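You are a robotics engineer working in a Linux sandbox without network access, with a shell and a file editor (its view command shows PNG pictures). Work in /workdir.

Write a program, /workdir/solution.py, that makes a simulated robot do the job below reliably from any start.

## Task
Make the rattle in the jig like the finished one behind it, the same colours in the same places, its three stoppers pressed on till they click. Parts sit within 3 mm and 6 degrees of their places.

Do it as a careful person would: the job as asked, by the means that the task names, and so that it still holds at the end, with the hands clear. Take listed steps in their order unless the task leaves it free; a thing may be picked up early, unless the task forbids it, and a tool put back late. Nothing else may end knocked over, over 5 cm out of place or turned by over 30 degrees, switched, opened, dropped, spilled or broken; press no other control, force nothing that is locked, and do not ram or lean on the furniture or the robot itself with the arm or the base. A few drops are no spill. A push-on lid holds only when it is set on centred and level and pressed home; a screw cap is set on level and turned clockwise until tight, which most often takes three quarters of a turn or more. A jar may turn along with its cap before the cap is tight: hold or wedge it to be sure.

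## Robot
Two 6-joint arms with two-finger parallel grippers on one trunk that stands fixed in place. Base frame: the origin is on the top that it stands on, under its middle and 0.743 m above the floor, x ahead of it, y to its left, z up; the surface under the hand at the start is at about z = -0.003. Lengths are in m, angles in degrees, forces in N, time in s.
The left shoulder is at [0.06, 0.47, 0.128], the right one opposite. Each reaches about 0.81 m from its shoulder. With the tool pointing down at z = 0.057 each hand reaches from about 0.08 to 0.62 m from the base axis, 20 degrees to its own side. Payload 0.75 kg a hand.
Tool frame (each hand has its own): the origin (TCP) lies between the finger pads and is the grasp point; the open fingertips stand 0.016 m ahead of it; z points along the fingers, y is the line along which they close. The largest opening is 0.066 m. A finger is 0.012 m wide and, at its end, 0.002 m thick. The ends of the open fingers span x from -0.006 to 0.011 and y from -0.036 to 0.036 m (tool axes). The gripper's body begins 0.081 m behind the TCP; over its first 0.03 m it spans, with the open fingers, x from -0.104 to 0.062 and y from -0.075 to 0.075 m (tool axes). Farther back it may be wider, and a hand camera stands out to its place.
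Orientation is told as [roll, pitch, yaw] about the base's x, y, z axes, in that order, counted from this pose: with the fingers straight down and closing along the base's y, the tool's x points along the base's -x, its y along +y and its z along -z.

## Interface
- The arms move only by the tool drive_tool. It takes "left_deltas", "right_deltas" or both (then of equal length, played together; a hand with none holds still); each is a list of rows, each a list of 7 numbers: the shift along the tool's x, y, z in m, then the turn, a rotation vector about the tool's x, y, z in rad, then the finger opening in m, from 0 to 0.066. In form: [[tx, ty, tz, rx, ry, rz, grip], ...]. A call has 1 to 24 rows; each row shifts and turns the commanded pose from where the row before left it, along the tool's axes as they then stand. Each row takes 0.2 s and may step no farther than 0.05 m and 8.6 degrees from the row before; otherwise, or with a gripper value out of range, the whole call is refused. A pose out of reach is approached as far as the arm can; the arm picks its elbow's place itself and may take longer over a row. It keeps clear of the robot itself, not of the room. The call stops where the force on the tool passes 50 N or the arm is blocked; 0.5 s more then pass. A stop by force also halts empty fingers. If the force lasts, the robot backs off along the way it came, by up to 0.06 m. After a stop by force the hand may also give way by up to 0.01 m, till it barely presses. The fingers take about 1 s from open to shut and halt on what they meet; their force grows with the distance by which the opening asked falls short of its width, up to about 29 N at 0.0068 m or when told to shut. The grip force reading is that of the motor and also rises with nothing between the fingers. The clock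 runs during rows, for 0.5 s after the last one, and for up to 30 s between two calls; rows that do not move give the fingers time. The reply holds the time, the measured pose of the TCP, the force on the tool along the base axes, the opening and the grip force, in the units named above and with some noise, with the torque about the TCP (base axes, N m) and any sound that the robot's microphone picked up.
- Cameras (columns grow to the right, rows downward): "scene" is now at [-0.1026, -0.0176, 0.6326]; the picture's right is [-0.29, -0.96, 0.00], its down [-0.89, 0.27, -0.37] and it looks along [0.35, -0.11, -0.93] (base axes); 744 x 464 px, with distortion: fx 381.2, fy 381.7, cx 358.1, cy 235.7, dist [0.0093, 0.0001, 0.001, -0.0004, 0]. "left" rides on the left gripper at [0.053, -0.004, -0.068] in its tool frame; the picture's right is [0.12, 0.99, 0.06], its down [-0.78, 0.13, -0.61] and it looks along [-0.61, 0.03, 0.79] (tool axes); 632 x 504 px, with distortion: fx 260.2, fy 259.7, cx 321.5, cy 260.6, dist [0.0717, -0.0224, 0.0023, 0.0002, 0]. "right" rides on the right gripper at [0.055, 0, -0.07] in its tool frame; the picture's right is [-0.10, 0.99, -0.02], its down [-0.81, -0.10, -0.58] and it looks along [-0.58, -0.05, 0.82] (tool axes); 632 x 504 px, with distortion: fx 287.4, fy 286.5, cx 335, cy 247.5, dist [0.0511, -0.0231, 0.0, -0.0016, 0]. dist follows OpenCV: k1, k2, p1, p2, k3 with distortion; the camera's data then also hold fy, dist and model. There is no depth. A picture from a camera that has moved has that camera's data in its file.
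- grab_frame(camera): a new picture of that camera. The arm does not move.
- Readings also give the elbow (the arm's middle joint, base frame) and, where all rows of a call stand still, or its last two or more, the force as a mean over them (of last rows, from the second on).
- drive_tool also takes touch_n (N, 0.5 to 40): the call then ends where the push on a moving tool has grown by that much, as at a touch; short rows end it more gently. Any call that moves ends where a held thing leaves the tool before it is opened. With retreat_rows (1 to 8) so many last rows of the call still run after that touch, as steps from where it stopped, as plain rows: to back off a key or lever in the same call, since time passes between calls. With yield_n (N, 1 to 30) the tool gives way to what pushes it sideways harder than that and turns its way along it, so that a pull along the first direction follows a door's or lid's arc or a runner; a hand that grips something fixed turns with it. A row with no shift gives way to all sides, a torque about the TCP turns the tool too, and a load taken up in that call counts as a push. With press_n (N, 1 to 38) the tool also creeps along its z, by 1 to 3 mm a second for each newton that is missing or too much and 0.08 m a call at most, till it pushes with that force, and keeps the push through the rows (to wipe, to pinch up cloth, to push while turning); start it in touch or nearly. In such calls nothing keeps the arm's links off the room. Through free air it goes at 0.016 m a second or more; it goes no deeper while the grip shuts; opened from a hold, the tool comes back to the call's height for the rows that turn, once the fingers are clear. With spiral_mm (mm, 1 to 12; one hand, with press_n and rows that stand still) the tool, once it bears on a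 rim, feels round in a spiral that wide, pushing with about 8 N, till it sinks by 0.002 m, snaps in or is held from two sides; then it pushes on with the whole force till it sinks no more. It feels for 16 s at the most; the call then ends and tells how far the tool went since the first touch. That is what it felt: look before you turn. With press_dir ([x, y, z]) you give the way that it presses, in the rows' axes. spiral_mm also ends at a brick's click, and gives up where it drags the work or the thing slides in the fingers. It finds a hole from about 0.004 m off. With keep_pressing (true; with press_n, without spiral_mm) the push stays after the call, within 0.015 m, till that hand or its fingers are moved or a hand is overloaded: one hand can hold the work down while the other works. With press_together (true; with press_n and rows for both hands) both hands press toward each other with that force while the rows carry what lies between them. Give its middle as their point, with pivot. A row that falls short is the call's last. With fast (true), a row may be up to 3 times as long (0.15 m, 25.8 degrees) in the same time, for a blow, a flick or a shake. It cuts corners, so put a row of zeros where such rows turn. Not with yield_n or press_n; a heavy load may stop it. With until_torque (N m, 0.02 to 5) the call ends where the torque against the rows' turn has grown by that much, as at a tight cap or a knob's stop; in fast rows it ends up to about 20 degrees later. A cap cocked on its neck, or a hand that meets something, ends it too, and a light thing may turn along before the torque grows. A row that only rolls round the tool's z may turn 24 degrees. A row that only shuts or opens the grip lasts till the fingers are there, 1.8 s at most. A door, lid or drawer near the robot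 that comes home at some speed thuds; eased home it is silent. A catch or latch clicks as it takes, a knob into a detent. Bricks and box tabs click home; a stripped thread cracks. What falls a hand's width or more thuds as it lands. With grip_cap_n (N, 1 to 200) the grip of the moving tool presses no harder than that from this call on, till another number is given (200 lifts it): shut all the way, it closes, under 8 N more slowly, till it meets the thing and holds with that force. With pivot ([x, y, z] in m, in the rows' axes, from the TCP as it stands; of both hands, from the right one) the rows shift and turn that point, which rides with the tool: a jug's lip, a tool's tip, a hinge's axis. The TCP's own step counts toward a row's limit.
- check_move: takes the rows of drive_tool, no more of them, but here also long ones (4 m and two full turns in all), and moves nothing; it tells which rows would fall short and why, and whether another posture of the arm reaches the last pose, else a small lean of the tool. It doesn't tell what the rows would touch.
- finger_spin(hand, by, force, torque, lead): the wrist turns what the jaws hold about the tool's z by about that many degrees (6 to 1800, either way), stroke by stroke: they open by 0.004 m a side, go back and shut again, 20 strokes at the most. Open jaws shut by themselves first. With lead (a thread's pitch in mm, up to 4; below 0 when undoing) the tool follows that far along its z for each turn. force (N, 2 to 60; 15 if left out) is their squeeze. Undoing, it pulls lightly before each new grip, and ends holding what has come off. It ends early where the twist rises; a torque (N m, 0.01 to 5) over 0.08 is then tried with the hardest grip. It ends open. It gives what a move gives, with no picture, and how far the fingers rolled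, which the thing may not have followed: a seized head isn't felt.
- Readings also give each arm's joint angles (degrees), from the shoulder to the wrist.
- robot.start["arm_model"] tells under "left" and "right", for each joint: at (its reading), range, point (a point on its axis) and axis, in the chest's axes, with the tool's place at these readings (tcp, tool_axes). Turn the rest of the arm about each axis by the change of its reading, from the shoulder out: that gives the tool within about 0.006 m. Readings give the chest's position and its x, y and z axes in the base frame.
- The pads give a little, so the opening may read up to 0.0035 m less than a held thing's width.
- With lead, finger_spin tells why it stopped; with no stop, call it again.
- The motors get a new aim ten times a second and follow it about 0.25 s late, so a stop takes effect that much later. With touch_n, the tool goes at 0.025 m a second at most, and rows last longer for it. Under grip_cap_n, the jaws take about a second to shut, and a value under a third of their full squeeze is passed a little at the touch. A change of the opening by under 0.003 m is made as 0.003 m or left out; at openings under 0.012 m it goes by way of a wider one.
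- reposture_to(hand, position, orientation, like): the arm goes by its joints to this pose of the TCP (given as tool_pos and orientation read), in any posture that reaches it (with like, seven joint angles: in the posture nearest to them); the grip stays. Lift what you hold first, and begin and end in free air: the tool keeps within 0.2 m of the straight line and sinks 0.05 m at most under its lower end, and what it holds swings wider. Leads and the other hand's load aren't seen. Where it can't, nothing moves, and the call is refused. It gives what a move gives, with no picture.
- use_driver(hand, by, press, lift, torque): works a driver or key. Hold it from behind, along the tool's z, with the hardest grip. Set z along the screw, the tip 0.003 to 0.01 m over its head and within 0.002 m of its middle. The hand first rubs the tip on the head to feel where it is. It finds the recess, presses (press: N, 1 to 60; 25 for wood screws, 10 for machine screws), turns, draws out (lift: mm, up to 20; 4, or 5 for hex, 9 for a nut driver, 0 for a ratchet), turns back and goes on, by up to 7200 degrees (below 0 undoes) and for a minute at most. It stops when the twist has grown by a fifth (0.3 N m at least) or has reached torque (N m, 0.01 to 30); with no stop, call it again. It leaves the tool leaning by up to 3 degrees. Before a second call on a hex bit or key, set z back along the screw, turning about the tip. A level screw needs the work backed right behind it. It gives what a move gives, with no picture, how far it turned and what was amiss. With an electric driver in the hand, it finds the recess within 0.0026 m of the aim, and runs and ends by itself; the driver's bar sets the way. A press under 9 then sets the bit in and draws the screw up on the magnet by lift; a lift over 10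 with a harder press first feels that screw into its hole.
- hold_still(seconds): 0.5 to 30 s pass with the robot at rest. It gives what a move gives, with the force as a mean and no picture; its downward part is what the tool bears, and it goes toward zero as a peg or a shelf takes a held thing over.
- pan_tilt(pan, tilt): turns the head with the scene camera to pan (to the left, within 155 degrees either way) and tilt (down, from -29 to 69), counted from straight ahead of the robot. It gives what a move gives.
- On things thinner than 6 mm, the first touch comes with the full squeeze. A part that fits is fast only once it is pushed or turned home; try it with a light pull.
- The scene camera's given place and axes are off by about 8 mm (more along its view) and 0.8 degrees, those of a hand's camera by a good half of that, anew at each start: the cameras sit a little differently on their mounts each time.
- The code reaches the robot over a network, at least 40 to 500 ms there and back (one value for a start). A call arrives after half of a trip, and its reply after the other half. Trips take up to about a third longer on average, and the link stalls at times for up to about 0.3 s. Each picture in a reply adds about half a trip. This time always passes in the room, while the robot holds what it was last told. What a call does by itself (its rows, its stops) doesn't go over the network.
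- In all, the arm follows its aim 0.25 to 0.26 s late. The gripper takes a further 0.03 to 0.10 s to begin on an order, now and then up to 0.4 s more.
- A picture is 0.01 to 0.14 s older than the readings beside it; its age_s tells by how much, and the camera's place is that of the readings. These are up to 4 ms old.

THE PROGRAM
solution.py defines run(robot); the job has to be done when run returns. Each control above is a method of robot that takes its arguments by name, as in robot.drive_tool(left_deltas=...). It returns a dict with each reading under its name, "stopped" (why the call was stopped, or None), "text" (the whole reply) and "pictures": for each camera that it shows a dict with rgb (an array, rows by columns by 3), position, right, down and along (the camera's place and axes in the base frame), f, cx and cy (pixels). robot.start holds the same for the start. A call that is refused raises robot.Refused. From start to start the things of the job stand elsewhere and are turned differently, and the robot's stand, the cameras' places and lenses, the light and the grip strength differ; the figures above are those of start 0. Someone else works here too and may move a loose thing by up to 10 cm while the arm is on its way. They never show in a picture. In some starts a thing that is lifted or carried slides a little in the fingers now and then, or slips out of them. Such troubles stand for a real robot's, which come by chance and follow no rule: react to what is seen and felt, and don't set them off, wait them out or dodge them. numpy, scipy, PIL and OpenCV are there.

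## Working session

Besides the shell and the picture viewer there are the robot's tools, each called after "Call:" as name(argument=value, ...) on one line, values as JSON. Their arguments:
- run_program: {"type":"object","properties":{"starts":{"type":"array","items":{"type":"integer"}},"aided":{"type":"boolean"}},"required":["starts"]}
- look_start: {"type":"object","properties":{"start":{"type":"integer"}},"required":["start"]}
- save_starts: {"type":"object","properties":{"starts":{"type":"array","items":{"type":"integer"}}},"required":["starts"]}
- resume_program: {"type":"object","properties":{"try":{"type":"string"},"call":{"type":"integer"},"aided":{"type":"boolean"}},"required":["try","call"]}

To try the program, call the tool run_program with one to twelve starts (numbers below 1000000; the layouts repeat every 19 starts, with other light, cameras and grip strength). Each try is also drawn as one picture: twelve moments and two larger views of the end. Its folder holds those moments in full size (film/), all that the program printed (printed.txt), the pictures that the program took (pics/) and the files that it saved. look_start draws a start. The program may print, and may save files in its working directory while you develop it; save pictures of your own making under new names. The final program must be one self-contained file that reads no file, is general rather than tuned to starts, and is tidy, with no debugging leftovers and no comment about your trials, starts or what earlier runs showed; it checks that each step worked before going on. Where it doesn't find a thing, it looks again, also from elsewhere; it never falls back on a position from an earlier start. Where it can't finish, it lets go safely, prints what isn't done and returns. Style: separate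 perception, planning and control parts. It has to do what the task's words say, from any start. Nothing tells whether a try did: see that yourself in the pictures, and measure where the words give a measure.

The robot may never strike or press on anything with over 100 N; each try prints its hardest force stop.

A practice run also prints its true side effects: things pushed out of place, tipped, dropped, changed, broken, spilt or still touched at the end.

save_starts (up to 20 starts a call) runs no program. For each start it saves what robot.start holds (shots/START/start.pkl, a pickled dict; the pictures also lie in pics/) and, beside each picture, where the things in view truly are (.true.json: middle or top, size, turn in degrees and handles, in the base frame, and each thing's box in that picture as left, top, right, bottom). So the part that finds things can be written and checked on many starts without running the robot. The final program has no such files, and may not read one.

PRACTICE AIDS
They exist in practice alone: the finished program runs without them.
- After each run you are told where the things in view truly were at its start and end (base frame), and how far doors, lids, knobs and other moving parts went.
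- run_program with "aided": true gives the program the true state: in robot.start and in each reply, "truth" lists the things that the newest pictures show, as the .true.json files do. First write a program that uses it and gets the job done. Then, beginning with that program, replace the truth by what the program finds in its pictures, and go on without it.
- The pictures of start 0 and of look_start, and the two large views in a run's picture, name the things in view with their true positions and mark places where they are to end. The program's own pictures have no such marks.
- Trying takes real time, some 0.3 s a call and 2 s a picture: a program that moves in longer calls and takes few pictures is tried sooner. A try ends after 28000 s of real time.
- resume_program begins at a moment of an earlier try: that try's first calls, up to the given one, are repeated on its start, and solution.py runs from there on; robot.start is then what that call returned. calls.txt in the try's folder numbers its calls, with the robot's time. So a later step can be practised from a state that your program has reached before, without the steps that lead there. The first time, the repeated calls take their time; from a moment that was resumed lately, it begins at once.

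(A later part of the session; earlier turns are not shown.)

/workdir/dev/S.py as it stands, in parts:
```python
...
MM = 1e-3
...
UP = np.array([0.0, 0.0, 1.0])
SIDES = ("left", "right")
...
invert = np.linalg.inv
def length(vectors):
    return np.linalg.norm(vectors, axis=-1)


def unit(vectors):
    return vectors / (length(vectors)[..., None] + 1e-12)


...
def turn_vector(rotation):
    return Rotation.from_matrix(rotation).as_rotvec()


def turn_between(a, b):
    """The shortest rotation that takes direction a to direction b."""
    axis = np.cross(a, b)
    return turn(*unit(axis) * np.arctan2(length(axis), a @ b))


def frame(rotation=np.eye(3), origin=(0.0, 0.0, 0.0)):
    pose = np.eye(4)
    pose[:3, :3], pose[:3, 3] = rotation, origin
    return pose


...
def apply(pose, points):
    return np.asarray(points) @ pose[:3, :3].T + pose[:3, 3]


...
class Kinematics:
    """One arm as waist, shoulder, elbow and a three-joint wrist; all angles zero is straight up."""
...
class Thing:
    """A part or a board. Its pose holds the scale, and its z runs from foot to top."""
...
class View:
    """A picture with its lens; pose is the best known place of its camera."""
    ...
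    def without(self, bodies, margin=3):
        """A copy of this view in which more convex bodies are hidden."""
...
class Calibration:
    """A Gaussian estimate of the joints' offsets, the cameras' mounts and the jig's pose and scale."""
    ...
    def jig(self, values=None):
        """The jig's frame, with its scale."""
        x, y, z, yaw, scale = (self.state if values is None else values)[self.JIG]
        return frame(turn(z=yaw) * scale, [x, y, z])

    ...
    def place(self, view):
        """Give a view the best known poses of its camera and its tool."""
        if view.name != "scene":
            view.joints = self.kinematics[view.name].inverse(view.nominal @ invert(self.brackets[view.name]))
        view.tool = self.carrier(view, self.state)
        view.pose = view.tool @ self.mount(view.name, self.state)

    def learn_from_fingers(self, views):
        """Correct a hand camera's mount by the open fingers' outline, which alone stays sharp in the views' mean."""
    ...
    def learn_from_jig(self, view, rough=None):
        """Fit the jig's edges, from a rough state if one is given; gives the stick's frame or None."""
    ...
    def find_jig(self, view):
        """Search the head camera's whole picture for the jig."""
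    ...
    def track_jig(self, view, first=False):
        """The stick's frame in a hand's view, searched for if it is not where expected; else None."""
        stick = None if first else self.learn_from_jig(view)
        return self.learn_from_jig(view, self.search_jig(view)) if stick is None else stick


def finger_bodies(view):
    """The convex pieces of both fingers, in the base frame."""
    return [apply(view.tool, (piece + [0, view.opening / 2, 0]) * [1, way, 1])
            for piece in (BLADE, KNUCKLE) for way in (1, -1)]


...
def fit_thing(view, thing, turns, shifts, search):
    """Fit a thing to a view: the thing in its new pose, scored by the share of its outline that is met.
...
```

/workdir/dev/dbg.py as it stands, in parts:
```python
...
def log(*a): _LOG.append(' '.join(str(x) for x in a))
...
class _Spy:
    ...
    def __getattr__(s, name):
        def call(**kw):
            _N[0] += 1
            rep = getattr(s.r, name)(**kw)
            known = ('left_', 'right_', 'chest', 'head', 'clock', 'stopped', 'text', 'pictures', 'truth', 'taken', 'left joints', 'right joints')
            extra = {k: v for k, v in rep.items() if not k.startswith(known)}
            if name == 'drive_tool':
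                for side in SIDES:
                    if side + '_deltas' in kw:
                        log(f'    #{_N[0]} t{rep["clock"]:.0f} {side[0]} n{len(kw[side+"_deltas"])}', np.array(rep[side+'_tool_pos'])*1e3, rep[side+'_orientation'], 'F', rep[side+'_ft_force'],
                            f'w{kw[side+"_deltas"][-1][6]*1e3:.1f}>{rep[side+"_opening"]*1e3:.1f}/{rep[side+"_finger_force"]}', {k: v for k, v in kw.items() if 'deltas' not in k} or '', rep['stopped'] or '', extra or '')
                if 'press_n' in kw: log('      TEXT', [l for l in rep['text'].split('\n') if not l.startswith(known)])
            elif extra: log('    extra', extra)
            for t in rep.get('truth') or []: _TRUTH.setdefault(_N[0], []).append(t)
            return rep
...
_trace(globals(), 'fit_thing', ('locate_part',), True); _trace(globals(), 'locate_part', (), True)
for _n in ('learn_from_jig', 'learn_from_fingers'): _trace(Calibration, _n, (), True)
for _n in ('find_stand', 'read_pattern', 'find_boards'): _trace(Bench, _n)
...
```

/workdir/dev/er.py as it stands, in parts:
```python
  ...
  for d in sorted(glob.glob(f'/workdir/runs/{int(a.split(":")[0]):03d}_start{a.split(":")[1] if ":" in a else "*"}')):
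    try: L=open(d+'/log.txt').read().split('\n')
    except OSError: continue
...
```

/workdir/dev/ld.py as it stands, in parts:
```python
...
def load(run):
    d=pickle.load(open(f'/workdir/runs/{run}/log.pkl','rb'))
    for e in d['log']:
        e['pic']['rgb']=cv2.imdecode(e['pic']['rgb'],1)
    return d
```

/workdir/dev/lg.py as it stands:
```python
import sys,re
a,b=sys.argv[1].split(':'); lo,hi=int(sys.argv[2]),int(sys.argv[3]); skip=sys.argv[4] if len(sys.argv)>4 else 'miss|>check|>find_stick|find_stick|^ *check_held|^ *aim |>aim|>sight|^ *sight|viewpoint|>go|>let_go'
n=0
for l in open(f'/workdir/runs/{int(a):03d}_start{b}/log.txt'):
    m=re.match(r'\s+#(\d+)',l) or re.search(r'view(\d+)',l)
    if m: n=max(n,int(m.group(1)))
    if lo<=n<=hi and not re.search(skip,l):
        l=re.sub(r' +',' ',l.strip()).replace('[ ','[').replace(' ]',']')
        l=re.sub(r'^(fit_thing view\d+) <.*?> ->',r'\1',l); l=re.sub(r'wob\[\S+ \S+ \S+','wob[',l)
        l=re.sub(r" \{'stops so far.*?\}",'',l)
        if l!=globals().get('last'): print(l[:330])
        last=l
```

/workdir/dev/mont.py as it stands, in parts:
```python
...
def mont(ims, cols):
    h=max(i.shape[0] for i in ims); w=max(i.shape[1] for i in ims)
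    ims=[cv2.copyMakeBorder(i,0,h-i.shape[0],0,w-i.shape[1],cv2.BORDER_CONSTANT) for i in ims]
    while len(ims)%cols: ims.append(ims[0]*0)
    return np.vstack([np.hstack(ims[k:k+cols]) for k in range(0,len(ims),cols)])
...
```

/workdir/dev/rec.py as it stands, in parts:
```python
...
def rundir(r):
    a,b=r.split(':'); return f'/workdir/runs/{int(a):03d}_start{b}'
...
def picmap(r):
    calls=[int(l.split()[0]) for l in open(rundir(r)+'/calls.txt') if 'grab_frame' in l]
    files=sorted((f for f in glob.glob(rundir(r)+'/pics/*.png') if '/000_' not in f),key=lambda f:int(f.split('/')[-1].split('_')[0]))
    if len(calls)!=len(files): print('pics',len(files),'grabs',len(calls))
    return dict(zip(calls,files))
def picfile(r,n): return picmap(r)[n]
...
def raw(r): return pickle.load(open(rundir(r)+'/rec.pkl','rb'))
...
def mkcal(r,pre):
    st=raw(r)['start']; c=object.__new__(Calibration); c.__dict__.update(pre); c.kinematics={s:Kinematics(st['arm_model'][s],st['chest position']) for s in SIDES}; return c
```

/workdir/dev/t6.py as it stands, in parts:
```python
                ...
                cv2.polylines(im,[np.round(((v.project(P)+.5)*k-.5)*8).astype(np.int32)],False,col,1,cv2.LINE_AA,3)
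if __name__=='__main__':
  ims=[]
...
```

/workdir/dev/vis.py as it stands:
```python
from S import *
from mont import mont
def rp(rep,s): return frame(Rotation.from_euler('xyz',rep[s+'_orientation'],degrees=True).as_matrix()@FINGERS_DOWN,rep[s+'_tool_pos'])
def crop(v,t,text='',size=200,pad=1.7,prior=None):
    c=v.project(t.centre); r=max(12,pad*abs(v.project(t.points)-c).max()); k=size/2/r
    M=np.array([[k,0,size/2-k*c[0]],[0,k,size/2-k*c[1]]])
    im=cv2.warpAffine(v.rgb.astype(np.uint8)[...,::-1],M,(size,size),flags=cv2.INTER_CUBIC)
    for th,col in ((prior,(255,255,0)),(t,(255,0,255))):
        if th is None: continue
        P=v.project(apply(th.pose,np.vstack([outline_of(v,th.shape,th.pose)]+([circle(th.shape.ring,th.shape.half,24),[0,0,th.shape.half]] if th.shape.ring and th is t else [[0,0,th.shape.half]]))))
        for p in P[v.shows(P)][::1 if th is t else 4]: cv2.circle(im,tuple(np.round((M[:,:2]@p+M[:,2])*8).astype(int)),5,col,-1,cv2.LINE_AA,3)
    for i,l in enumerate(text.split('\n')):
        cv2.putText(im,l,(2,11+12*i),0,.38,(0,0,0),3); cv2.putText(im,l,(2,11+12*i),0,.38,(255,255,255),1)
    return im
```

View /workdir/dev/v.png

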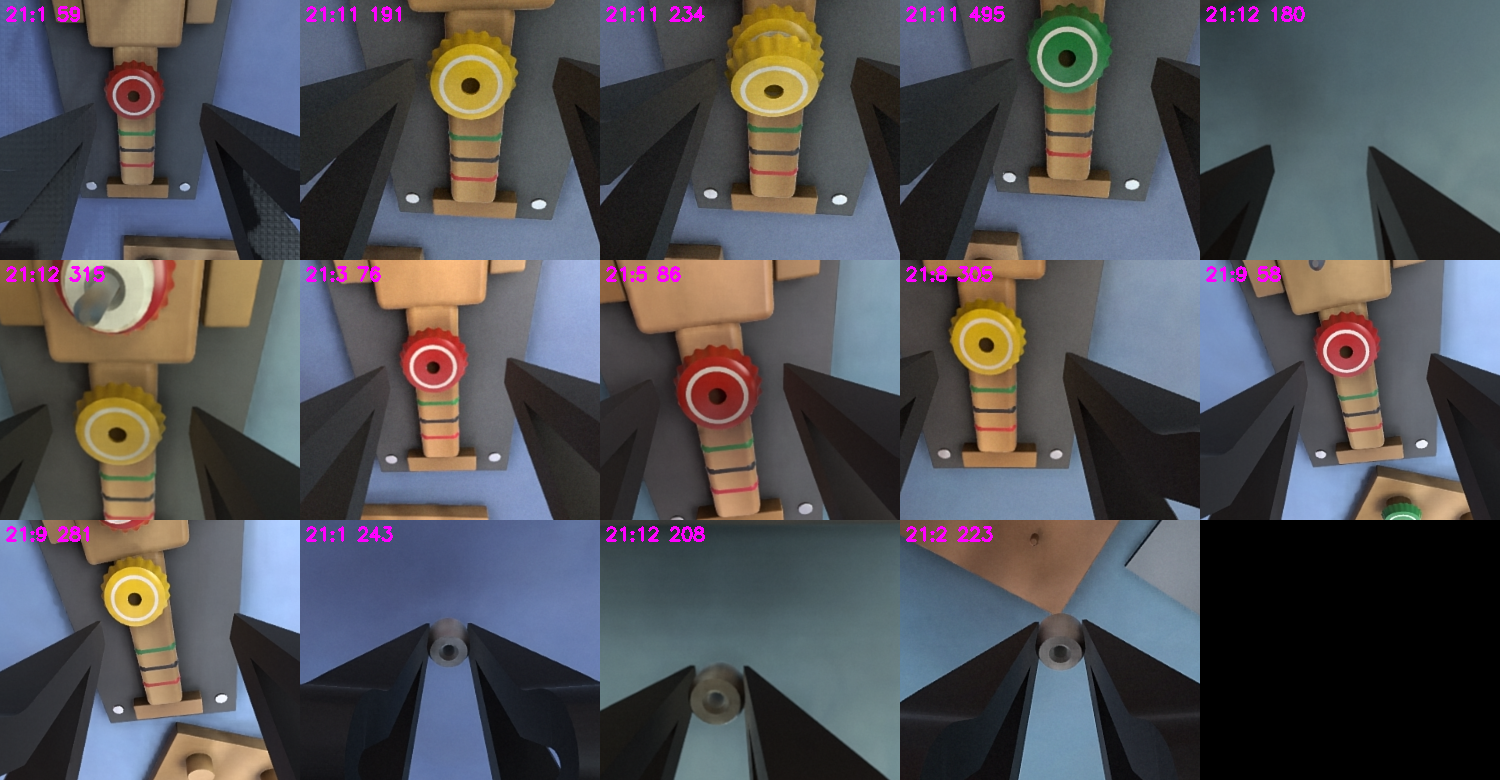

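```bash
cd /workdir; F='miss|find_stick|viewpoint|>go|go ->|sight|locate_part|>check|check_held ->|>aim|aim ->|^ *aim  |^ *#|approach|find|pick'; python3 dev/lg.py 21:11 184 191 "$F" | cut -c1-150;  python3 dev/lg.py 21:5 78 86 "$F" | cut -c1-150; python3 dev/lg.py 21:1 59 59 "$F"; python3 dev/lg.py 21:9 58 58 "$F"; python3 dev/lg.py 21:8 305 305 "$F"; cat runs/021_start11/pics/$(ls runs/021_start11/pics | sed -n 41p) | head -c 900; ls -la runs/021_start11/rec.pkl
```

```text
mount -> False 2.7s
>mount yellow 2
learn_from_jig view187 -> [255.6 -73.8 -3.1]y-86t[0. -0.1] 80/99 wob[ 0.4 -0.2 -0.5 -0.5 0.6 -0.1] tab-2.5 s1.023 0.1s
fit_thing view187 <yellow [252.3 -8.3 27.8] ax[-0.1 0.8 57.3] q1.00> 96/96 sw0.55 0.0s
learn_from_jig view191 -> [255.6 -74.1 -2.4]y-86t[0. -0.] 81/98 wob[ 0.1 -0.2 0.1 -0.5 0.6 -0.1] tab-2.5 s1.023 0.1s
fit_thing view191 <yellow [252.4 -8.1 26.] ax[-0.4 1.4 57.3] q0.41> 39/96 sw0.30 0.0s
>recover
learn_from_jig view80 -> [389.4 -104.6 -1.9]y-88t[0. -0.1] 135/152 wob[ 0.4 0. 0.1 0.5 0.2 -0.] tab-1.9 s1.000 0.1s
fit_thing view80 <red [386.1 -39.2 27.4] ax[-0.5 2.1 57.3] q0.98> 94/96 sw0.27 0.0s
learn_from_jig view86 -> [389.7 -104.9 -2.4]y-88t[0.1 -0.1] 125/145 wob[ 0.2 0.1 -0.2 0.6 0.2 -0.1] tab-2.1 s1.001 0.1s
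fit_thing view86 <red [386.8 -39.1 25.7] ax[-0.2 1.5 57.3] q0.44> 42/96 sw0.25 0.0s
>recover
learn_from_jig view59 -> [204.7 -103.7 -4.8]y-93t[-0. -0.] 129/149 wob[ 0.8 0.1 -0.2 0.2 0. -0.1] tab-4.6 s0.968 0.1s
fit_thing view59 <red [208.2 -40. 23.7] ax[1.2 2.5 57.2] q0.46> 44/96 sw-0.10 0.0s
>recover
learn_from_jig view58 -> [309.1 -58.1 -1.]y-89t[-0. 0.] 159/164 wob[ 1.1 0.2 -0.5 0.1 0.2 -0.1] tab-0.6 s0.927 0.1s
fit_thing view58 <red [308.1 -2.9 28.4] ax[0.6 1.2 57.3] q0.27> 26/96 sw0.24 0.0s
>recover
learn_from_jig view305 -> [344.7 -90.1 -4.6]y-91t[0.1 -0.] 114/131 wob[ 0.4 0.2 -0.2 -0.4 1.7 -0.5] tab-4.3 s0.978 0.1s
fit_thing view305 <yellow [344.1 -25.7 23.1] ax[0.8 1.4 57.3] q0.02> 2/96 sw0.21 0.0s
>recover
{"position": [0.2716, 0.2169, 0.1255], "right": [0.726, 0.6876, 0.0107], "down": [0.5745, -0.615, 0.5402], "along": [0.3781, -0.386, -0.8415], "f": 247.4, "cx": 307.8, "cy": 250.8, "fy": 247.7, "dist": [0.0531, -0.015, 0.0011, 0.0006, 0], "model": "radial", "age_s": 0.113}-rw-r--r-- 1 agent agent 68650 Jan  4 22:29 runs/021_start11/rec.pkl
```

```bash
cd /workdir/dev; cat > rp.py <<'E'
# rebuild the calibration of a run from its log and pictures
from rec import *
import json,re
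def replay(r,upto):
    st=pickle.load(open(f'../shots/{r.split(":")[1]}/start.pkl','rb'))
    kin={s:Kinematics(st['arm_model'][s],st['chest position']) for s in SIDES}
    c=Calibration(kin,{s:invert(rp(st,s))@View(s,st['pictures'][s]).nominal for s in SIDES})
    op={'l':.066,'r':.066}; V={}; first=True; cal=[]
    def view(n):
        if n not in V:
            f=picfile(r,n); d=json.load(open(f[:-3]+'json')); d['rgb']=cv2.imread(f)[...,::-1]; v=View(f[:-4].split('_')[-1],d); v.n=n; c.place(v)
            if v.name!='scene': v.opening=op[v.name[0]]; v=v.without(finger_bodies(v))
            V[n]=v
        return V[n]
    for l in open(rundir(r)+'/log.txt'):
        m=re.match(r'\s+#\d+ t\d+ (\w).*>([\d.]+)/',l)
        if m: op[m.group(1)]=float(m.group(2))/1e3
        if '>calibrate' in l: first=True; cal=[]
        if 'learn_from_fingers' in l: c.learn_from_fingers(cal)
        m=re.match(r'>mount\s+\w+ (\d)',l)
        if m: pin=int(m.group(1))
        if l.startswith('mount -> True'): c.filled[pin]+=1
        m=re.search(r'(learn_from_jig|fit_thing)\s+view(\d+)',l)
        if m:
            n=int(m.group(2))
            if n>upto: break
            if m.group(1)=='learn_from_jig' and n not in V:
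                v=view(n); cal.append(v)
                if v.name=='scene': c.find_jig(v) if len(V)==1 else c.learn_from_jig(v)
                else: first&=c.track_jig(v,first) is None
            view(n)
    return c,V
def logged(r,n,scale):
    for l in open(rundir(r)+'/log.txt'):
        m=re.search(rf'fit_thing view{n} <(\w+) \[(.*?)\] ax\[(.*?)\]',l)
        if m: return Thing(m.group(1),frame(turn_between(UP,unit(np.array(m.group(3).split(),float)))*scale,np.array(m.group(2).split(),float)/1e3))
if __name__=='__main__':
    ims=[]; keep=[]
    for r,n,s in (('21:1',59,8),('21:5',86,4),('21:9',58,8),('21:3',76,8),('21:11',191,4),('21:8',305,8),('21:1',243,6),('21:12',208,6),('21:2',223,6),('21:8',513,6)):
        c,V=replay(r,n); p=logged(r,n,c.scale); keep.append((r,V[n],p,s))
        t=fit_thing(V[n],p,np.radians([1.5,1.5,8]),.7*MM,s*MM); ims.append(crop(V[n],t,f'{r} {t.score:.2f}',300,prior=p))
    pickle.dump(keep,open('hard.pkl','wb'))
    cv2.imwrite('v.png',mont(ims,5))
E
time python3 rp.py
```

```text
real	0m47.410s
user	0m47.950s
sys	0m0.948s
```

View /workdir/dev/v.png

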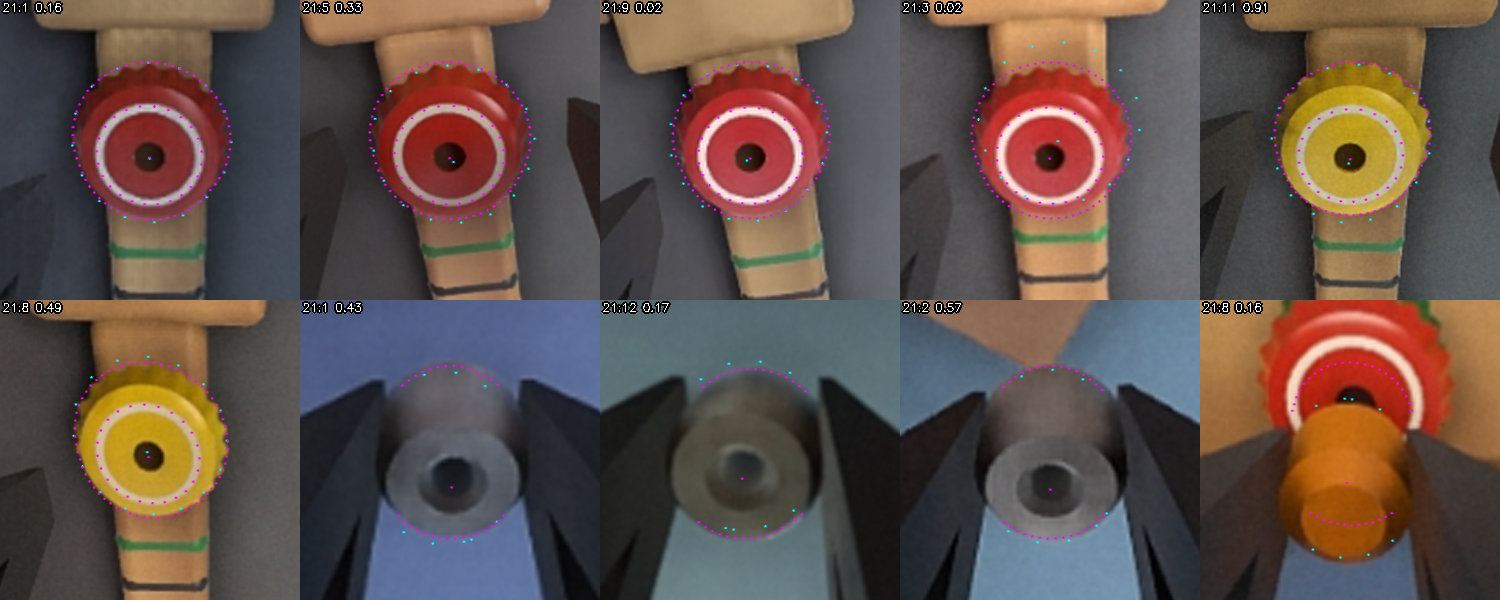

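```bash
cd /workdir/dev; python3 - <<'E'
from rec import *
np.set_printoptions(linewidth=200,precision=1,suppress=True)
for s in (0,13,16,5,7):
    r=f'20:{s}'; c=None; out={}
    for e in raw(r)['rec']:
        if e['pre'] is not None: c=mkcal(r,e['pre'])
        if e['name']=='fit_thing' and c is not None and e['out'][0] in('red','green','yellow') and e['out'][2]>.85:
            p=apply(invert(c.jig()),e['out'][1][:3,3])*1e3
            if abs(p[0]+66)<10 and abs(p[1])<10 and p[2]<36: out.setdefault(e['ctx'][-1],[]).append(p)
    for k,v in out.items(): print(r,k,len(v),np.mean(v,0),np.std(v,0))
E
cd ..; python3 dev/lg.py 21:9 50 58 'find_stick|viewpoint|>go|sight|locate_part|>check|check_held ->|approach|find|pick' | cut -c1-150
```

```text
20:0 inspect 5 [-68.   -0.5  23. ] [0.7 0.7 0.4]
20:0 sight 15 [-69.   -0.8  24.1] [0.7 0.6 0.4]
20:13 inspect 6 [-69.1  -0.   23.3] [2.  1.1 0.3]
20:13 sight 19 [-68.7   0.2  24. ] [1.4 1.1 0.3]
20:16 inspect 6 [-68.5   1.3  23.8] [0.6 0.7 0.2]
20:16 sight 15 [-68.7   1.1  24.3] [0.8 0.8 0.3]
20:5 inspect 3 [-67.5  -0.6  23.9] [0.4 0.9 0. ]
20:5 sight 8 [-67.8  -0.3  24.2] [0.3 0.9 0.3]
20:7 inspect 6 [-65.8   1.4  23.6] [1.4 0.4 0.1]
20:7 sight 17 [-66.2   1.   24.2] [1.3 0.5 0.3]
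fit_thing view50 <red [234.9 158.2 50.] ax[2.3 0.4 57.3] q0.96> 72/75 sw0.12 0.0s
held <red [0.9 0.3 7.4] ax[-0.5 2.2 -57.3] q0.96>
>set_down
>lay
#51 t94 l n8 [306.3 6.7 46.7] [0.1, 0.1, -85.3] F [-6.5, 12.2, 2.0] w21.4>27.9/9.6
miss [-0.5 3.4 -4.] dq*10 [0.6 0.3 7.3 1.6 -0.9 -5.2] lag [-1. 4. 1. 1. -1. -1.]
go -> [306.7 0. 51.8]y-89t[2.2 -0.5] 0.0s
#52 t94 l n1 [306.3 3.5 37.4] [0.0, -0.2, -85.6] F [-7.2, 15.8, 0.7] w21.4>27.9/10.4
miss [-0.6 0.2 -1.3] dq*10 [-0.2 3.3 -3.4 -0.8 4.5 -1.8] lag [-1. 4. 1. -1. -1. 1.]
#53 t95 l n2 [308.2 -0.3 35.4] [0.4, -1.4, -86.2] F [1.3, -3.5, 5.5] w21.4>27.9/10.4
miss [1.2 -3.7 4.7] dq*10 [0.1 -0.8 -7.7 -2.3 0.3 5.3] lag [0.5 4. 1. 1. -1. 1.]
>let_go
#54 t97 l n3 [308.9 -0.1 34.8] [0.6, -1.4, -86.2] F [0.6, -1.9, 4.9] w40.4>40.9/0.1 {'grip_cap_n': 200}
#55 t98 l n4 [308.8 0.5 56.4] [0.6, -1.2, -86.3] F [-0.8, 0.4, -7.3] w40.4>40.9/0.0
miss [-0. 0.7 -3.4] dq*10 [-0.1 1.8 3.4 1.2 -3.3 -0.6] lag [0.5 -4.1 -1. -1. 1. 1.]
mount -> False 4.3s
>mount red 0
#56 t102 l n19 [257.9 465.2 243.2] [-3.2, -0.5, 2.1] F [9.6, -0.9, 4.4] w40.4>40.9/0.0
miss [-2.8 -1.1 4.] dq*10 [10.1 -13.6 1.5 -13.3 -1. 12.8] lag [1. -2.2 1. -1. 1. -1.]
go -> [262.9 469.9 239.6]y0t[0. 0.] 0.0s
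#57 t108 r n19 [300.8 5. 55.7] [-3.5, 1.2, 83.1] F [1.5, 4.0, 5.2] w44.8>44.9/0.0
miss [-6.5 3.1 -2.2] dq*10 [12.5 5.3 -5. -12.9 5.6 14.] lag [1. 4. 1. -1. -1. -1.]
go -> [307.7 -0.3 60.6]y84t[0. 0.] 0.1s
learn_from_jig view58 -> [309.1 -58.1 -1.]y-89t[-0. 0.] 159/164 wob[ 1.1 0.2 -0.5 0.1 0.2 -0.1] tab-0.6 s0.927 0.1s
fit_thing view58 <red [308.1 -2.9 28.4] ax[0.6 1.2 57.3] q0.27> 26/96 sw0.24 0.0s
>recover
```

```bash
cd /workdir/dev; cat > t26.py <<'E'
# was the arm still moving when the picture was taken?
from rec import *
import json,re,sys
np.set_printoptions(linewidth=200,precision=2,suppress=True)
for r in sys.argv[1:]:
    st=pickle.load(open(f'../shots/{r.split(":")[1]}/start.pkl','rb'))
    br={s:invert(rp(st,s))@View(s,st['pictures'][s]).nominal for s in SIDES}; D=[]
    for l in open(rundir(r)+'/log.txt'):
        m=re.match(r'\s+#(\d+) t\d+ (\w) n(\d+) \[(.*?)\] \[(.*?)\]',l)
        if m and int(m.group(1))+1 in picmap(r):
            n=int(m.group(1))+1; f=picfile(r,n); side=f[:-4].split('_')[-1]
            if side=='scene' or side[0]!=m.group(2): continue
            d=json.load(open(f[:-3]+'json')); d['rgb']=np.zeros((2,2,3)); T=View(side,d).nominal@invert(br[side])
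            R=rp({side+'_orientation':eval(m.group(5)),side+'_tool_pos':np.array(m.group(4).split(),float)/1e3},side)
            D.append((n,int(m.group(3)),length((T-R)[:3,3])*1e3,length(turn_vector(T[:3,:3].T@R[:3,:3]))*57.3,d['age_s']))
    D=np.array(D); print(r,np.percentile(D[:,2],[50,90,99]),np.percentile(D[:,3],[50,90,99]),*[f'{int(x[0])}:n{int(x[1])},{x[2]:.1f}mm,{x[3]:.1f}d,age{x[4]}' for x in D[np.argsort(-D[:,2])[:6]]])
E
python3 t26.py 21:9 21:1 21:11 21:5 21:8 21:3
```

```text
21:9 [0.42 0.78 1.24] [0.09 0.15 0.19] 234:n13,1.5mm,0.1d,age0.033 394:n13,1.4mm,0.1d,age0.032 299:n16,1.1mm,0.1d,age0.035 281:n19,1.1mm,0.1d,age0.052 329:n19,1.1mm,0.1d,age0.039 160:n19,1.0mm,0.2d,age0.045
21:1 [0.47 0.84 1.33] [0.08 0.16 0.23] 465:n1,2.0mm,0.3d,age0.037 695:n20,1.4mm,0.0d,age0.04 205:n11,1.3mm,0.1d,age0.034 538:n18,1.3mm,0.0d,age0.038 655:n13,1.2mm,0.1d,age0.023 236:n8,1.2mm,0.2d,age0.051
21:11 [0.45 0.83 1.5 ] [0.09 0.16 0.31] 362:n6,4.8mm,0.4d,age0.099 342:n12,1.6mm,0.3d,age0.127 208:n11,1.5mm,0.2d,age0.128 594:n4,1.3mm,0.1d,age0.127 187:n21,1.2mm,0.3d,age0.121 85:n1,1.2mm,0.3d,age0.108
21:5 [0.5  0.76 1.2 ] [0.11 0.21 0.3 ] 497:n17,1.3mm,0.2d,age0.035 434:n1,1.2mm,0.2d,age0.05 586:n10,1.2mm,0.2d,age0.032 299:n4,1.1mm,0.1d,age0.049 203:n17,1.0mm,0.2d,age0.046 336:n5,0.9mm,0.1d,age0.028
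21:8 [0.39 0.72 1.33] [0.09 0.15 0.21] 151:n4,1.4mm,0.2d,age0.117 221:n1,1.3mm,0.1d,age0.121 410:n4,1.3mm,0.2d,age0.103 154:n12,1.1mm,0.2d,age0.096 360:n8,1.1mm,0.1d,age0.107 264:n5,1.0mm,0.1d,age0.103
21:3 [0.42 1.1  1.53] [0.08 0.14 0.32] 497:n4,1.7mm,0.1d,age0.049 536:n15,1.6mm,0.1d,age0.042 342:n20,1.5mm,0.1d,age0.043 39:n17,1.4mm,0.4d,age0.053 420:n5,1.4mm,0.1d,age0.033 84:n17,1.3mm,0.0d,age0.035
```

```bash
cd /workdir && wc -l src/* && cat src/10_geometry.py src/20_things.py src/30_views.py
```

```text
  141 src/10_geometry.py
  105 src/20_things.py
  172 src/30_views.py
  246 src/32_jig.py
  142 src/34_parts.py
  151 src/36_bench.py
  215 src/40_planning.py
  141 src/50_control.py
  398 src/60_job.py
 1711 total
"""Assemble the rattle in the jig like the finished one behind it.

The head camera finds the jig and the loose parts. Each hand camera is calibrated against its
own fingers and against the jig, and reads the colours off the finished rattle. The parts are
then threaded layer by layer under the hand camera, and the stoppers are pressed till they click.
A part that one arm cannot both fetch and thread is passed to the other arm over the table.

Lengths are in metres and angles in radians. Poses are 4 x 4 matrices.
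"""
import functools
import itertools
from dataclasses import dataclass, field

import cv2
import numpy as np
from scipy.linalg import block_diag
from scipy.ndimage import uniform_filter1d
from scipy.spatial.transform import Rotation

# ======================================================================================
# Geometry
# ======================================================================================

MM = 1e-3
DEG = np.pi / 180
UP = np.array([0.0, 0.0, 1.0])
SIDES = ("left", "right")
FINGERS_DOWN = np.diag([-1.0, 1.0, -1.0])
invert = np.linalg.inv


def length(vectors):
    return np.linalg.norm(vectors, axis=-1)


def unit(vectors):
    return vectors / (length(vectors)[..., None] + 1e-12)


def wrap(angle):
    return (angle + np.pi) % (2 * np.pi) - np.pi


def heading(vector):
    return np.arctan2(vector[1], vector[0])


def turn(x=0.0, y=0.0, z=0.0):
    """The rotation matrix of a rotation vector."""
    return cv2.Rodrigues(np.array([x, y, z], float))[0]


def turn_vector(rotation):
    return Rotation.from_matrix(rotation).as_rotvec()


def turn_between(a, b):
    """The shortest rotation that takes direction a to direction b."""
    axis = np.cross(a, b)
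    return turn(*unit(axis) * np.arctan2(length(axis), a @ b))


def frame(rotation=np.eye(3), origin=(0.0, 0.0, 0.0)):
    pose = np.eye(4)
    pose[:3, :3], pose[:3, 3] = rotation, origin
    return pose


def twist(values):
    """A pose from three angles and three lengths."""
    return frame(turn(*values[:3]), values[3:6])


def shifted(pose, shift):
    return frame(pose[:3, :3], pose[:3, 3] + shift)


def blend(first, second, share):
    rotation = turn(*share * turn_vector(second[:3, :3] @ first[:3, :3].T)) @ first[:3, :3]
    return frame(rotation, first[:3, 3] + share * (second[:3, 3] - first[:3, 3]))


def apply(pose, points):
    return np.asarray(points) @ pose[:3, :3].T + pose[:3, 3]


def circle(radius, height=0.0, count=36):
    angles = np.arange(count) * 2 * np.pi / count
    return np.stack([radius * np.cos(angles), radius * np.sin(angles), np.full(count, height)], 1)


def corners(box):
    """The eight corners of a box given by its lowest and highest corner."""
    return np.array(list(itertools.product(*np.transpose(box))))


def plane_grid(half_x, half_y, step, height=0.0):
    """Points of a level grid around the origin: x runs along the columns, y along the rows."""
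    x, y = (np.arange(-round(half / step), round(half / step) + 1) * step for half in (half_x, half_y))
    return np.stack(np.broadcast_arrays(x[None], y[:, None], height), -1)


class Kinematics:
    """One arm as waist, shoulder, elbow and a three-joint wrist; all angles zero is straight up."""

    def __init__(self, model, chest):
        points = np.array(model["point"]) + chest
        self.shoulder = points[1]
        self.links = length(np.diff([points[1], points[3], points[5], np.add(model["tcp"], chest)], axis=0))
        self.limits = np.radians(model["range"])[[0, 1, 3, 4, 5, 6]]
        tool = frame(np.transpose(model["tool_axes"]), np.add(model["tcp"], chest))
        self.limits[1:3] += (self.inverse(tool)[1:3] - np.radians(model["at"])[[1, 3]])[:, None]

    def skeleton(self, joints):
        """Shoulder, elbow and wrist, and the tool's pose."""
        upper = turn(z=joints[0]) @ turn(y=joints[1])
        fore = upper @ turn(y=joints[2])
        hand = fore @ turn(z=joints[3]) @ turn(y=joints[4]) @ turn(z=joints[5])
        elbow = self.shoulder + self.links[0] * upper[:, 2]
        wrist = elbow + self.links[1] * fore[:, 2]
        return np.array([self.shoulder, elbow, wrist]), frame(hand, wrist + self.links[2] * hand[:, 2])

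    def forward(self, joints):
        return self.skeleton(joints)[1]

    def inverse(self, pose):
        """Joint angles with the elbow up; beyond reach the arm comes out straight."""
        upper, fore, hand = self.links
        wrist = pose[:3, 3] - hand * pose[:3, 2] - self.shoulder
        elbow = np.arccos(np.clip((wrist @ wrist - upper ** 2 - fore ** 2) / (2 * upper * fore), -1, 1))
        shoulder = (np.arctan2(length(wrist[:2]), wrist[2])
                    - np.arctan2(fore * np.sin(elbow), upper + fore * np.cos(elbow)))
        rest = (turn(z=heading(wrist)) @ turn(y=shoulder + elbow)).T @ pose[:3, :3]
        return np.array([heading(wrist), shoulder, elbow, heading(rest[:, 2]),
                         np.arccos(np.clip(rest[2, 2], -1, 1)), np.arctan2(rest[2, 1], -rest[2, 0])])

    def slack(self, joints):
        """The least angle by which the joints stay off their limits and off awkward postures."""
        low = np.maximum(self.limits[:, 0], np.radians([-170, -90, 15, -110, 8, -180]))
        high = np.minimum(self.limits[:, 1], np.radians([170, 180, 160, 110, 180, 180]))
        return min((joints - low).min(), (high - joints).min())
# ======================================================================================
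# The shapes of things
# ======================================================================================

# The jig's frame: x from the handle to the far pin, y toward the finished rattle, z from the
# table. The jig, the boards and the parts share one scale factor, which is measured.
PIN_X = np.array([-21.0, 44.0, 109.0]) * MM
PIN_RADIUS = 2.0 * MM
PIN_TOP = 63.2 * MM
PADDLE_TOP = 22.0 * MM
PLATE = np.array([[-158, -44.6, 0], [158, 44.6, 10.1]]) * MM
RAILS = np.array([[[-35.4, -35.7, 10.1], [123.5, -22.7, 18.9]], [[-35.4, 22.7, 10.1], [123.5, 35.7, 18.9]],
                  [[135, -21.8, 10.1], [147.4, 21.8, 18.9]], [[-148.2, -21.8, 10.1], [-135, 21.8, 18.9]]]) * MM
STICK = np.array([[[-44.5, -22.7, 10.1], [135, 22.7, 22]], [[-135, -13, 10.1], [-44.5, 13, 22]]]) * MM
PINS = np.array([[[x - PIN_RADIUS, -PIN_RADIUS, PADDLE_TOP], [x + PIN_RADIUS, PIN_RADIUS, PIN_TOP]]
                 for x in PIN_X])
REST = np.array([-66 * MM, 0, PADDLE_TOP])  # a bottle top that lies here overhangs the handle on both sides
SCREWS = np.array([[x, y, 11.0] for x in (-145.6, 145.6) for y in (-35.0, 35.0)]) * MM
SCREW_RADIUS = 3.7 * MM
BOARD = np.array([[-90, -60, 0], [90, 60, 12]]) * MM
BOARD_PEGS = np.array([[x, y, 12] for x in (-60, 0, 60) for y in (-30, 30)]) * MM


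class Shape:
    """A convex body around its origin; ring is the radius of a white ring on its top."""

    def __init__(self, name, points, ring=None):
        self.name, self.points, self.ring = name, points, ring
        self.radius, self.half = points[:, 0].max(), points[:, 2].max()


def lathed(*rings):
    return np.vstack([circle(radius * MM, height * MM) for radius, height in rings])


CAP = Shape("bottle top", lathed((15.4, -3.25), (13.3, 3.25)), ring=9.85 * MM)
BEAD = Shape("bead", lathed((7.1, -8), (8.6, -4), (8.6, 4), (7.1, 8)))
STOPPER = Shape("stopper", lathed((7.9, -8), (8, 4.6), (5, 8)))
SHAPES = {"red": CAP, "yellow": CAP, "green": CAP, "white": BEAD, "black": BEAD, "blue": BEAD,
          "orange": STOPPER, "wood": Shape("board", corners(BOARD))}
PART_COLOURS = list(SHAPES)[:7]
PIN = lathed((2.0, 22.0), (2.0, 60.7), (0.8, 63.2))
LAYERS = (CAP, BEAD, CAP, STOPPER)
SEATS = np.array([25.25, 36.5, 42.1, 62.8]) * MM  # the heights of the layers' middles

# The finished rattle leans back on its stand; the stand's frame lies on the table under it.
STAND = np.array([[[-172, -46, 0], [172, 66, 92]], [[-162, -28, 0], [162, 72, 156]]]) * MM
BEYOND_STAND = np.array([[-2000, 200, 0], [2000, 2000, 2000]]) * MM  # the hands keep out of it
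ON_STAND = frame(turn(x=-20 * DEG), [0, 0, 109 * MM]) @ frame(origin=[0, 0, -40.5 * MM])


@dataclass(eq=False)
class Thing:
    """A part or a board. Its pose holds the scale, and its z runs from foot to top."""

    colour: str
    pose: np.ndarray
    score: float = 0.0
    spread: np.ndarray = field(default_factory=lambda: np.zeros((3, 3)))  # the covariance of its place

    @property
    def shape(self):
        return SHAPES[self.colour]

    @property
    def centre(self):
        return self.pose[:3, 3]

    @property
    def axis(self):
        return unit(self.pose[:3, 2])

    @property
    def radius(self):
        return self.shape.radius * length(self.pose[:3, 0])

    @property
    def half(self):
        return self.shape.half * length(self.pose[:3, 0])

    @property
    def points(self):
        return apply(self.pose, self.shape.points)

    def seen_in(self, pose):
        """The same thing in another frame, in which the present one has this pose."""
        return Thing(self.colour, pose @ self.pose, self.score, pose[:3, :3] @ self.spread @ pose[:3, :3].T)


# A finger in the tool's frame, with y counted outward from its gripping face.
MAX_OPENING = 0.066
TIP_Z = 16.0 * MM
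TIP_FRONT = np.array([7.8 * MM, 0.0, TIP_Z])
TIP_BACK = np.array([-2.3 * MM, 0.0, TIP_Z])
TIP_OUTER = TIP_FRONT + [0.0, 1.4 * MM, 0.0]
BACK_EDGE = np.array([-0.159, 0.0, -1.0])
OUTER_EDGE = np.array([0.266, 0.260, -1.0])
BLADE = np.array([TIP_FRONT, TIP_BACK, TIP_OUTER, TIP_BACK + 0.085 * BACK_EDGE,
                  TIP_OUTER + 0.075 * OUTER_EDGE])
KNUCKLE = corners(np.array([[-10, 4, -62], [22, 36, -26]]) * MM)

# The robot's fixed parts, in the base frame: the arms' plates and housings, and the head's post.
ROBOT = np.array([[[-205, 360, 0], [170, 580, 12]], [[-190, 395, 0], [135, 545, 110]],
                  [[-205, -580, 0], [170, -360, 12]], [[-190, -545, 0], [135, -395, 110]],
                  [[-52, -52, 0], [52, 52, 50]], [[-110, -32, 0], [34, 32, 400]]]) * MM
# ======================================================================================
# Perception: pictures and edge fitting
# ======================================================================================


class View:
    """A picture with its lens; pose is the best known place of its camera."""

    def __init__(self, name, picture):
        self.name = name
        self.rgb = np.asarray(picture["rgb"], np.float32)
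        self.focal = np.array([picture["f"], picture.get("fy", picture["f"])])
        self.centre = np.array([picture["cx"], picture["cy"]])
        self.distortion = np.array(picture.get("dist", np.zeros(5)), float)
        axes = np.transpose([picture["right"], picture["down"], picture["along"]])
        self.nominal = frame(Rotation.from_matrix(axes).as_matrix(), picture["position"])
        self.pose = self.nominal
        self.hidden = np.zeros(self.rgb.shape[:2], np.uint8)
        self.joints = self.tool = self.opening = None
        self.cache = {}

    def pixels(self, points):
        """Where points given in the camera's frame appear."""
        flat = points[..., :2] / np.maximum(points[..., 2:], 0.01)
        x, y = np.moveaxis(np.clip(flat, -2, 2), -1, 0)
        k1, k2, p1, p2, k3 = self.distortion
        r2 = np.minimum(x * x + y * y, 2.5)
        gain = 1 + r2 * (k1 + r2 * (k2 + r2 * k3))
        skew = np.stack([2 * p1 * x * y + p2 * (r2 + 2 * x * x), 2 * p2 * x * y + p1 * (r2 + 2 * y * y)], -1)
        return (flat * gain[..., None] + skew) * self.focal + self.centre

    def project(self, points):
        """Where points given in the base frame appear."""
        return self.pixels(apply(invert(self.pose), points))

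    def sample(self, pixels, image=None):
        image = self.rgb if image is None else image
        grid = np.asarray(pixels, np.float32).reshape(len(pixels), -1, 2)
        values = cv2.remap(image, grid, None, cv2.INTER_LINEAR, borderMode=cv2.BORDER_REPLICATE)
        return values.reshape(pixels.shape[:-1] + image.shape[2:])

    def shows(self, pixels):
        """Which pixels lie well inside the picture and are not hidden."""
        inside = (pixels > 4).all(-1) & (pixels < np.array(self.hidden.shape[::-1]) - 5).all(-1)
        central = length((pixels - self.centre) / self.focal) < 1.4
        return inside & central & (self.sample(pixels, self.hidden) == 0)

    def hide(self, points, margin=3):
        """Mark the picture of a convex body as of no use."""
        points = apply(invert(self.pose), points)
        front, behind = points[points[:, 2] > 0.01][:, None], points[points[:, 2] <= 0.01]
        cut = front + (behind - front) * (front[..., 2:] - 0.01) / (front - behind)[..., 2:]
        if len(front):
            hull = cv2.convexHull(np.round(self.pixels(np.vstack([*front, *cut]))).astype(np.int32))
            cv2.fillConvexPoly(self.hidden, hull, 255)
            cv2.polylines(self.hidden, [hull], True, 255, 2 * margin + 1)

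    def without(self, bodies, margin=3):
        """A copy of this view in which more convex bodies are hidden."""
        other = object.__new__(View)
        other.__dict__.update(self.__dict__, hidden=self.hidden.copy())
        for points in bodies:
            other.hide(points, margin)
        return other


def warmth(colours):
    """Positive on wood, near zero on grey, negative on the table."""
    return (colours[..., 0] - colours[..., 2]) / (colours[..., 0] + colours[..., 2] + 20)


def brightness(colours):
    return np.log(colours.mean(-1) + 12)


def chroma(colours):
    """Red against green and green against blue: much the same in light and in shade."""
    return (colours[..., :2] - colours[..., 1:]) / (colours[..., :2] + colours[..., 1:] + 16)


def silhouette(points, eye, count):
    """Evenly spread points on the outline of a convex body that is seen from the eye."""
    rays = (points - eye) @ turn_between(-UP, unit(points.mean(0) - eye))
    flat = rays[:, :2] / rays[:, 2:]
    order = cv2.convexHull(flat.astype(np.float32), returnPoints=False)[:, 0]
    order = np.r_[order, order[0]]
    way = np.r_[0, np.cumsum(length(np.diff(flat[order], axis=0)))]
    return np.stack([np.interp(np.arange(count) / count * way[-1], way, values) for values in points[order].T], 1)


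def outward_normals(to_pixels, points, tangents, outward):
    """The unit normals of an outline in the picture."""
    here = to_pixels(points)
    normals = unit((to_pixels(points + 1e-4 * tangents) - here)[:, ::-1] * [-1, 1])
    return normals * np.sign(((to_pixels(points + 1e-4 * outward) - here) * normals).sum(1))[:, None]


def profiles(view, pixels, normals, reach):
    """The colours along each normal, pixel by pixel."""
    lines = pixels[:, None] + normals[:, None] * np.arange(-reach, reach + 1)[:, None]
    along = (normals[:, ::-1] * [-1, 1])[:, None]
    return sum(view.sample(lines + side * along) for side in (-1, 0, 1)) / 3


def summit(values, peak):
    """The place of each row's peak, to a fraction of a column."""
    before, top, after = (values[np.arange(len(peak)), peak + k] for k in (-1, 0, 1))
    return peak + np.clip(0.5 * (after - before) / np.maximum(2 * top - before - after, 1e-3), -1, 1)


def find_edges(view, pixels, normals, reach, inwardness, any_step=0.0):
    """Search along each normal for the step from inside to outside: its place and its strength."""
    colours = profiles(view, pixels, normals, reach + 3)
    level, logs = (uniform_filter1d(values, 3, 1) for values in (inwardness(colours), np.log(colours + 30)))
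    drop = level[:, 1:-5] - level[:, 5:-1] + any_step * length(logs[:, 2:-4] - logs[:, 4:-2])
    best = (drop * np.exp(-0.35 * np.linspace(-1, 1, 2 * reach + 1) ** 2)).argmax(1)
    rows = np.arange(len(best))
    slope = length(colours[:, 2:] - colours[:, :-2])
    peak = best + 1 + slope[rows[:, None], best[:, None] + [1, 2, 3]].argmax(1)
    return pixels + normals * (summit(slope, peak) - reach - 2)[:, None], drop[rows, best]


def find_ridges(view, pixels, normals, reach):
    """Search along each normal for a thin white line: its place and its strength."""
    level = uniform_filter1d(profiles(view, pixels, normals, reach + 4).min(-1), 3, 1)
    ridge = level[:, 3:-3] - (level[:, :-6] + level[:, 6:]) / 2
    peak = 1 + ridge[:, 1:-1].argmax(1)
    strength = (level[:, 3:-3] + 30) / (np.maximum(level[:, :-6], level[:, 6:]) + 30) - 1
    return pixels + normals * (summit(ridge, peak) - reach - 1)[:, None], strength[np.arange(len(peak)), peak]


def solve(residuals, values, mean, covariance, tolerance, rounds=3):
    """Robust least squares with a Gaussian prior: the best values and their covariance."""
    prior = invert(covariance)
    for _ in range(rounds):
        errors = residuals(values)
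        slopes = np.stack([residuals(values + step) - errors for step in 1e-6 * np.eye(len(values))], 1) / 1e-6
        change = np.zeros(len(values))
        for _ in range(4):
            weighted = slopes.T / (1 + ((errors + slopes @ change) / tolerance) ** 2)
            information = weighted @ slopes + prior
            change = -np.linalg.solve(information, weighted @ errors + prior @ (values - mean))
        values = values + change
    return values, invert(information)


@dataclass
class Fit:
    values: np.ndarray
    covariance: np.ndarray
    matched: int = 0
    tried: int = 1

    @property
    def quality(self):
        return self.matched / self.tried


def fit_outline(measure, values, mean, covariance, reaches):
    """Fit a model to edges that are sought ever closer to it.

    measure(values, reach) gives the number of edge points sought and a function that tells, for
    any values, by how many pixels the model misses those that were found.
    """
    fit = Fit(values, covariance)
    for reach in reaches:
        tried, residuals = measure(fit.values, reach)
        if tried < 8:
            return Fit(values, covariance)
        best, spread = solve(residuals, fit.values, mean, covariance, max(0.6, reach / 4), rounds=2)
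        fit = Fit(best, spread, int((abs(residuals(best)) < 1.0).sum()), tried)
    return fit
```

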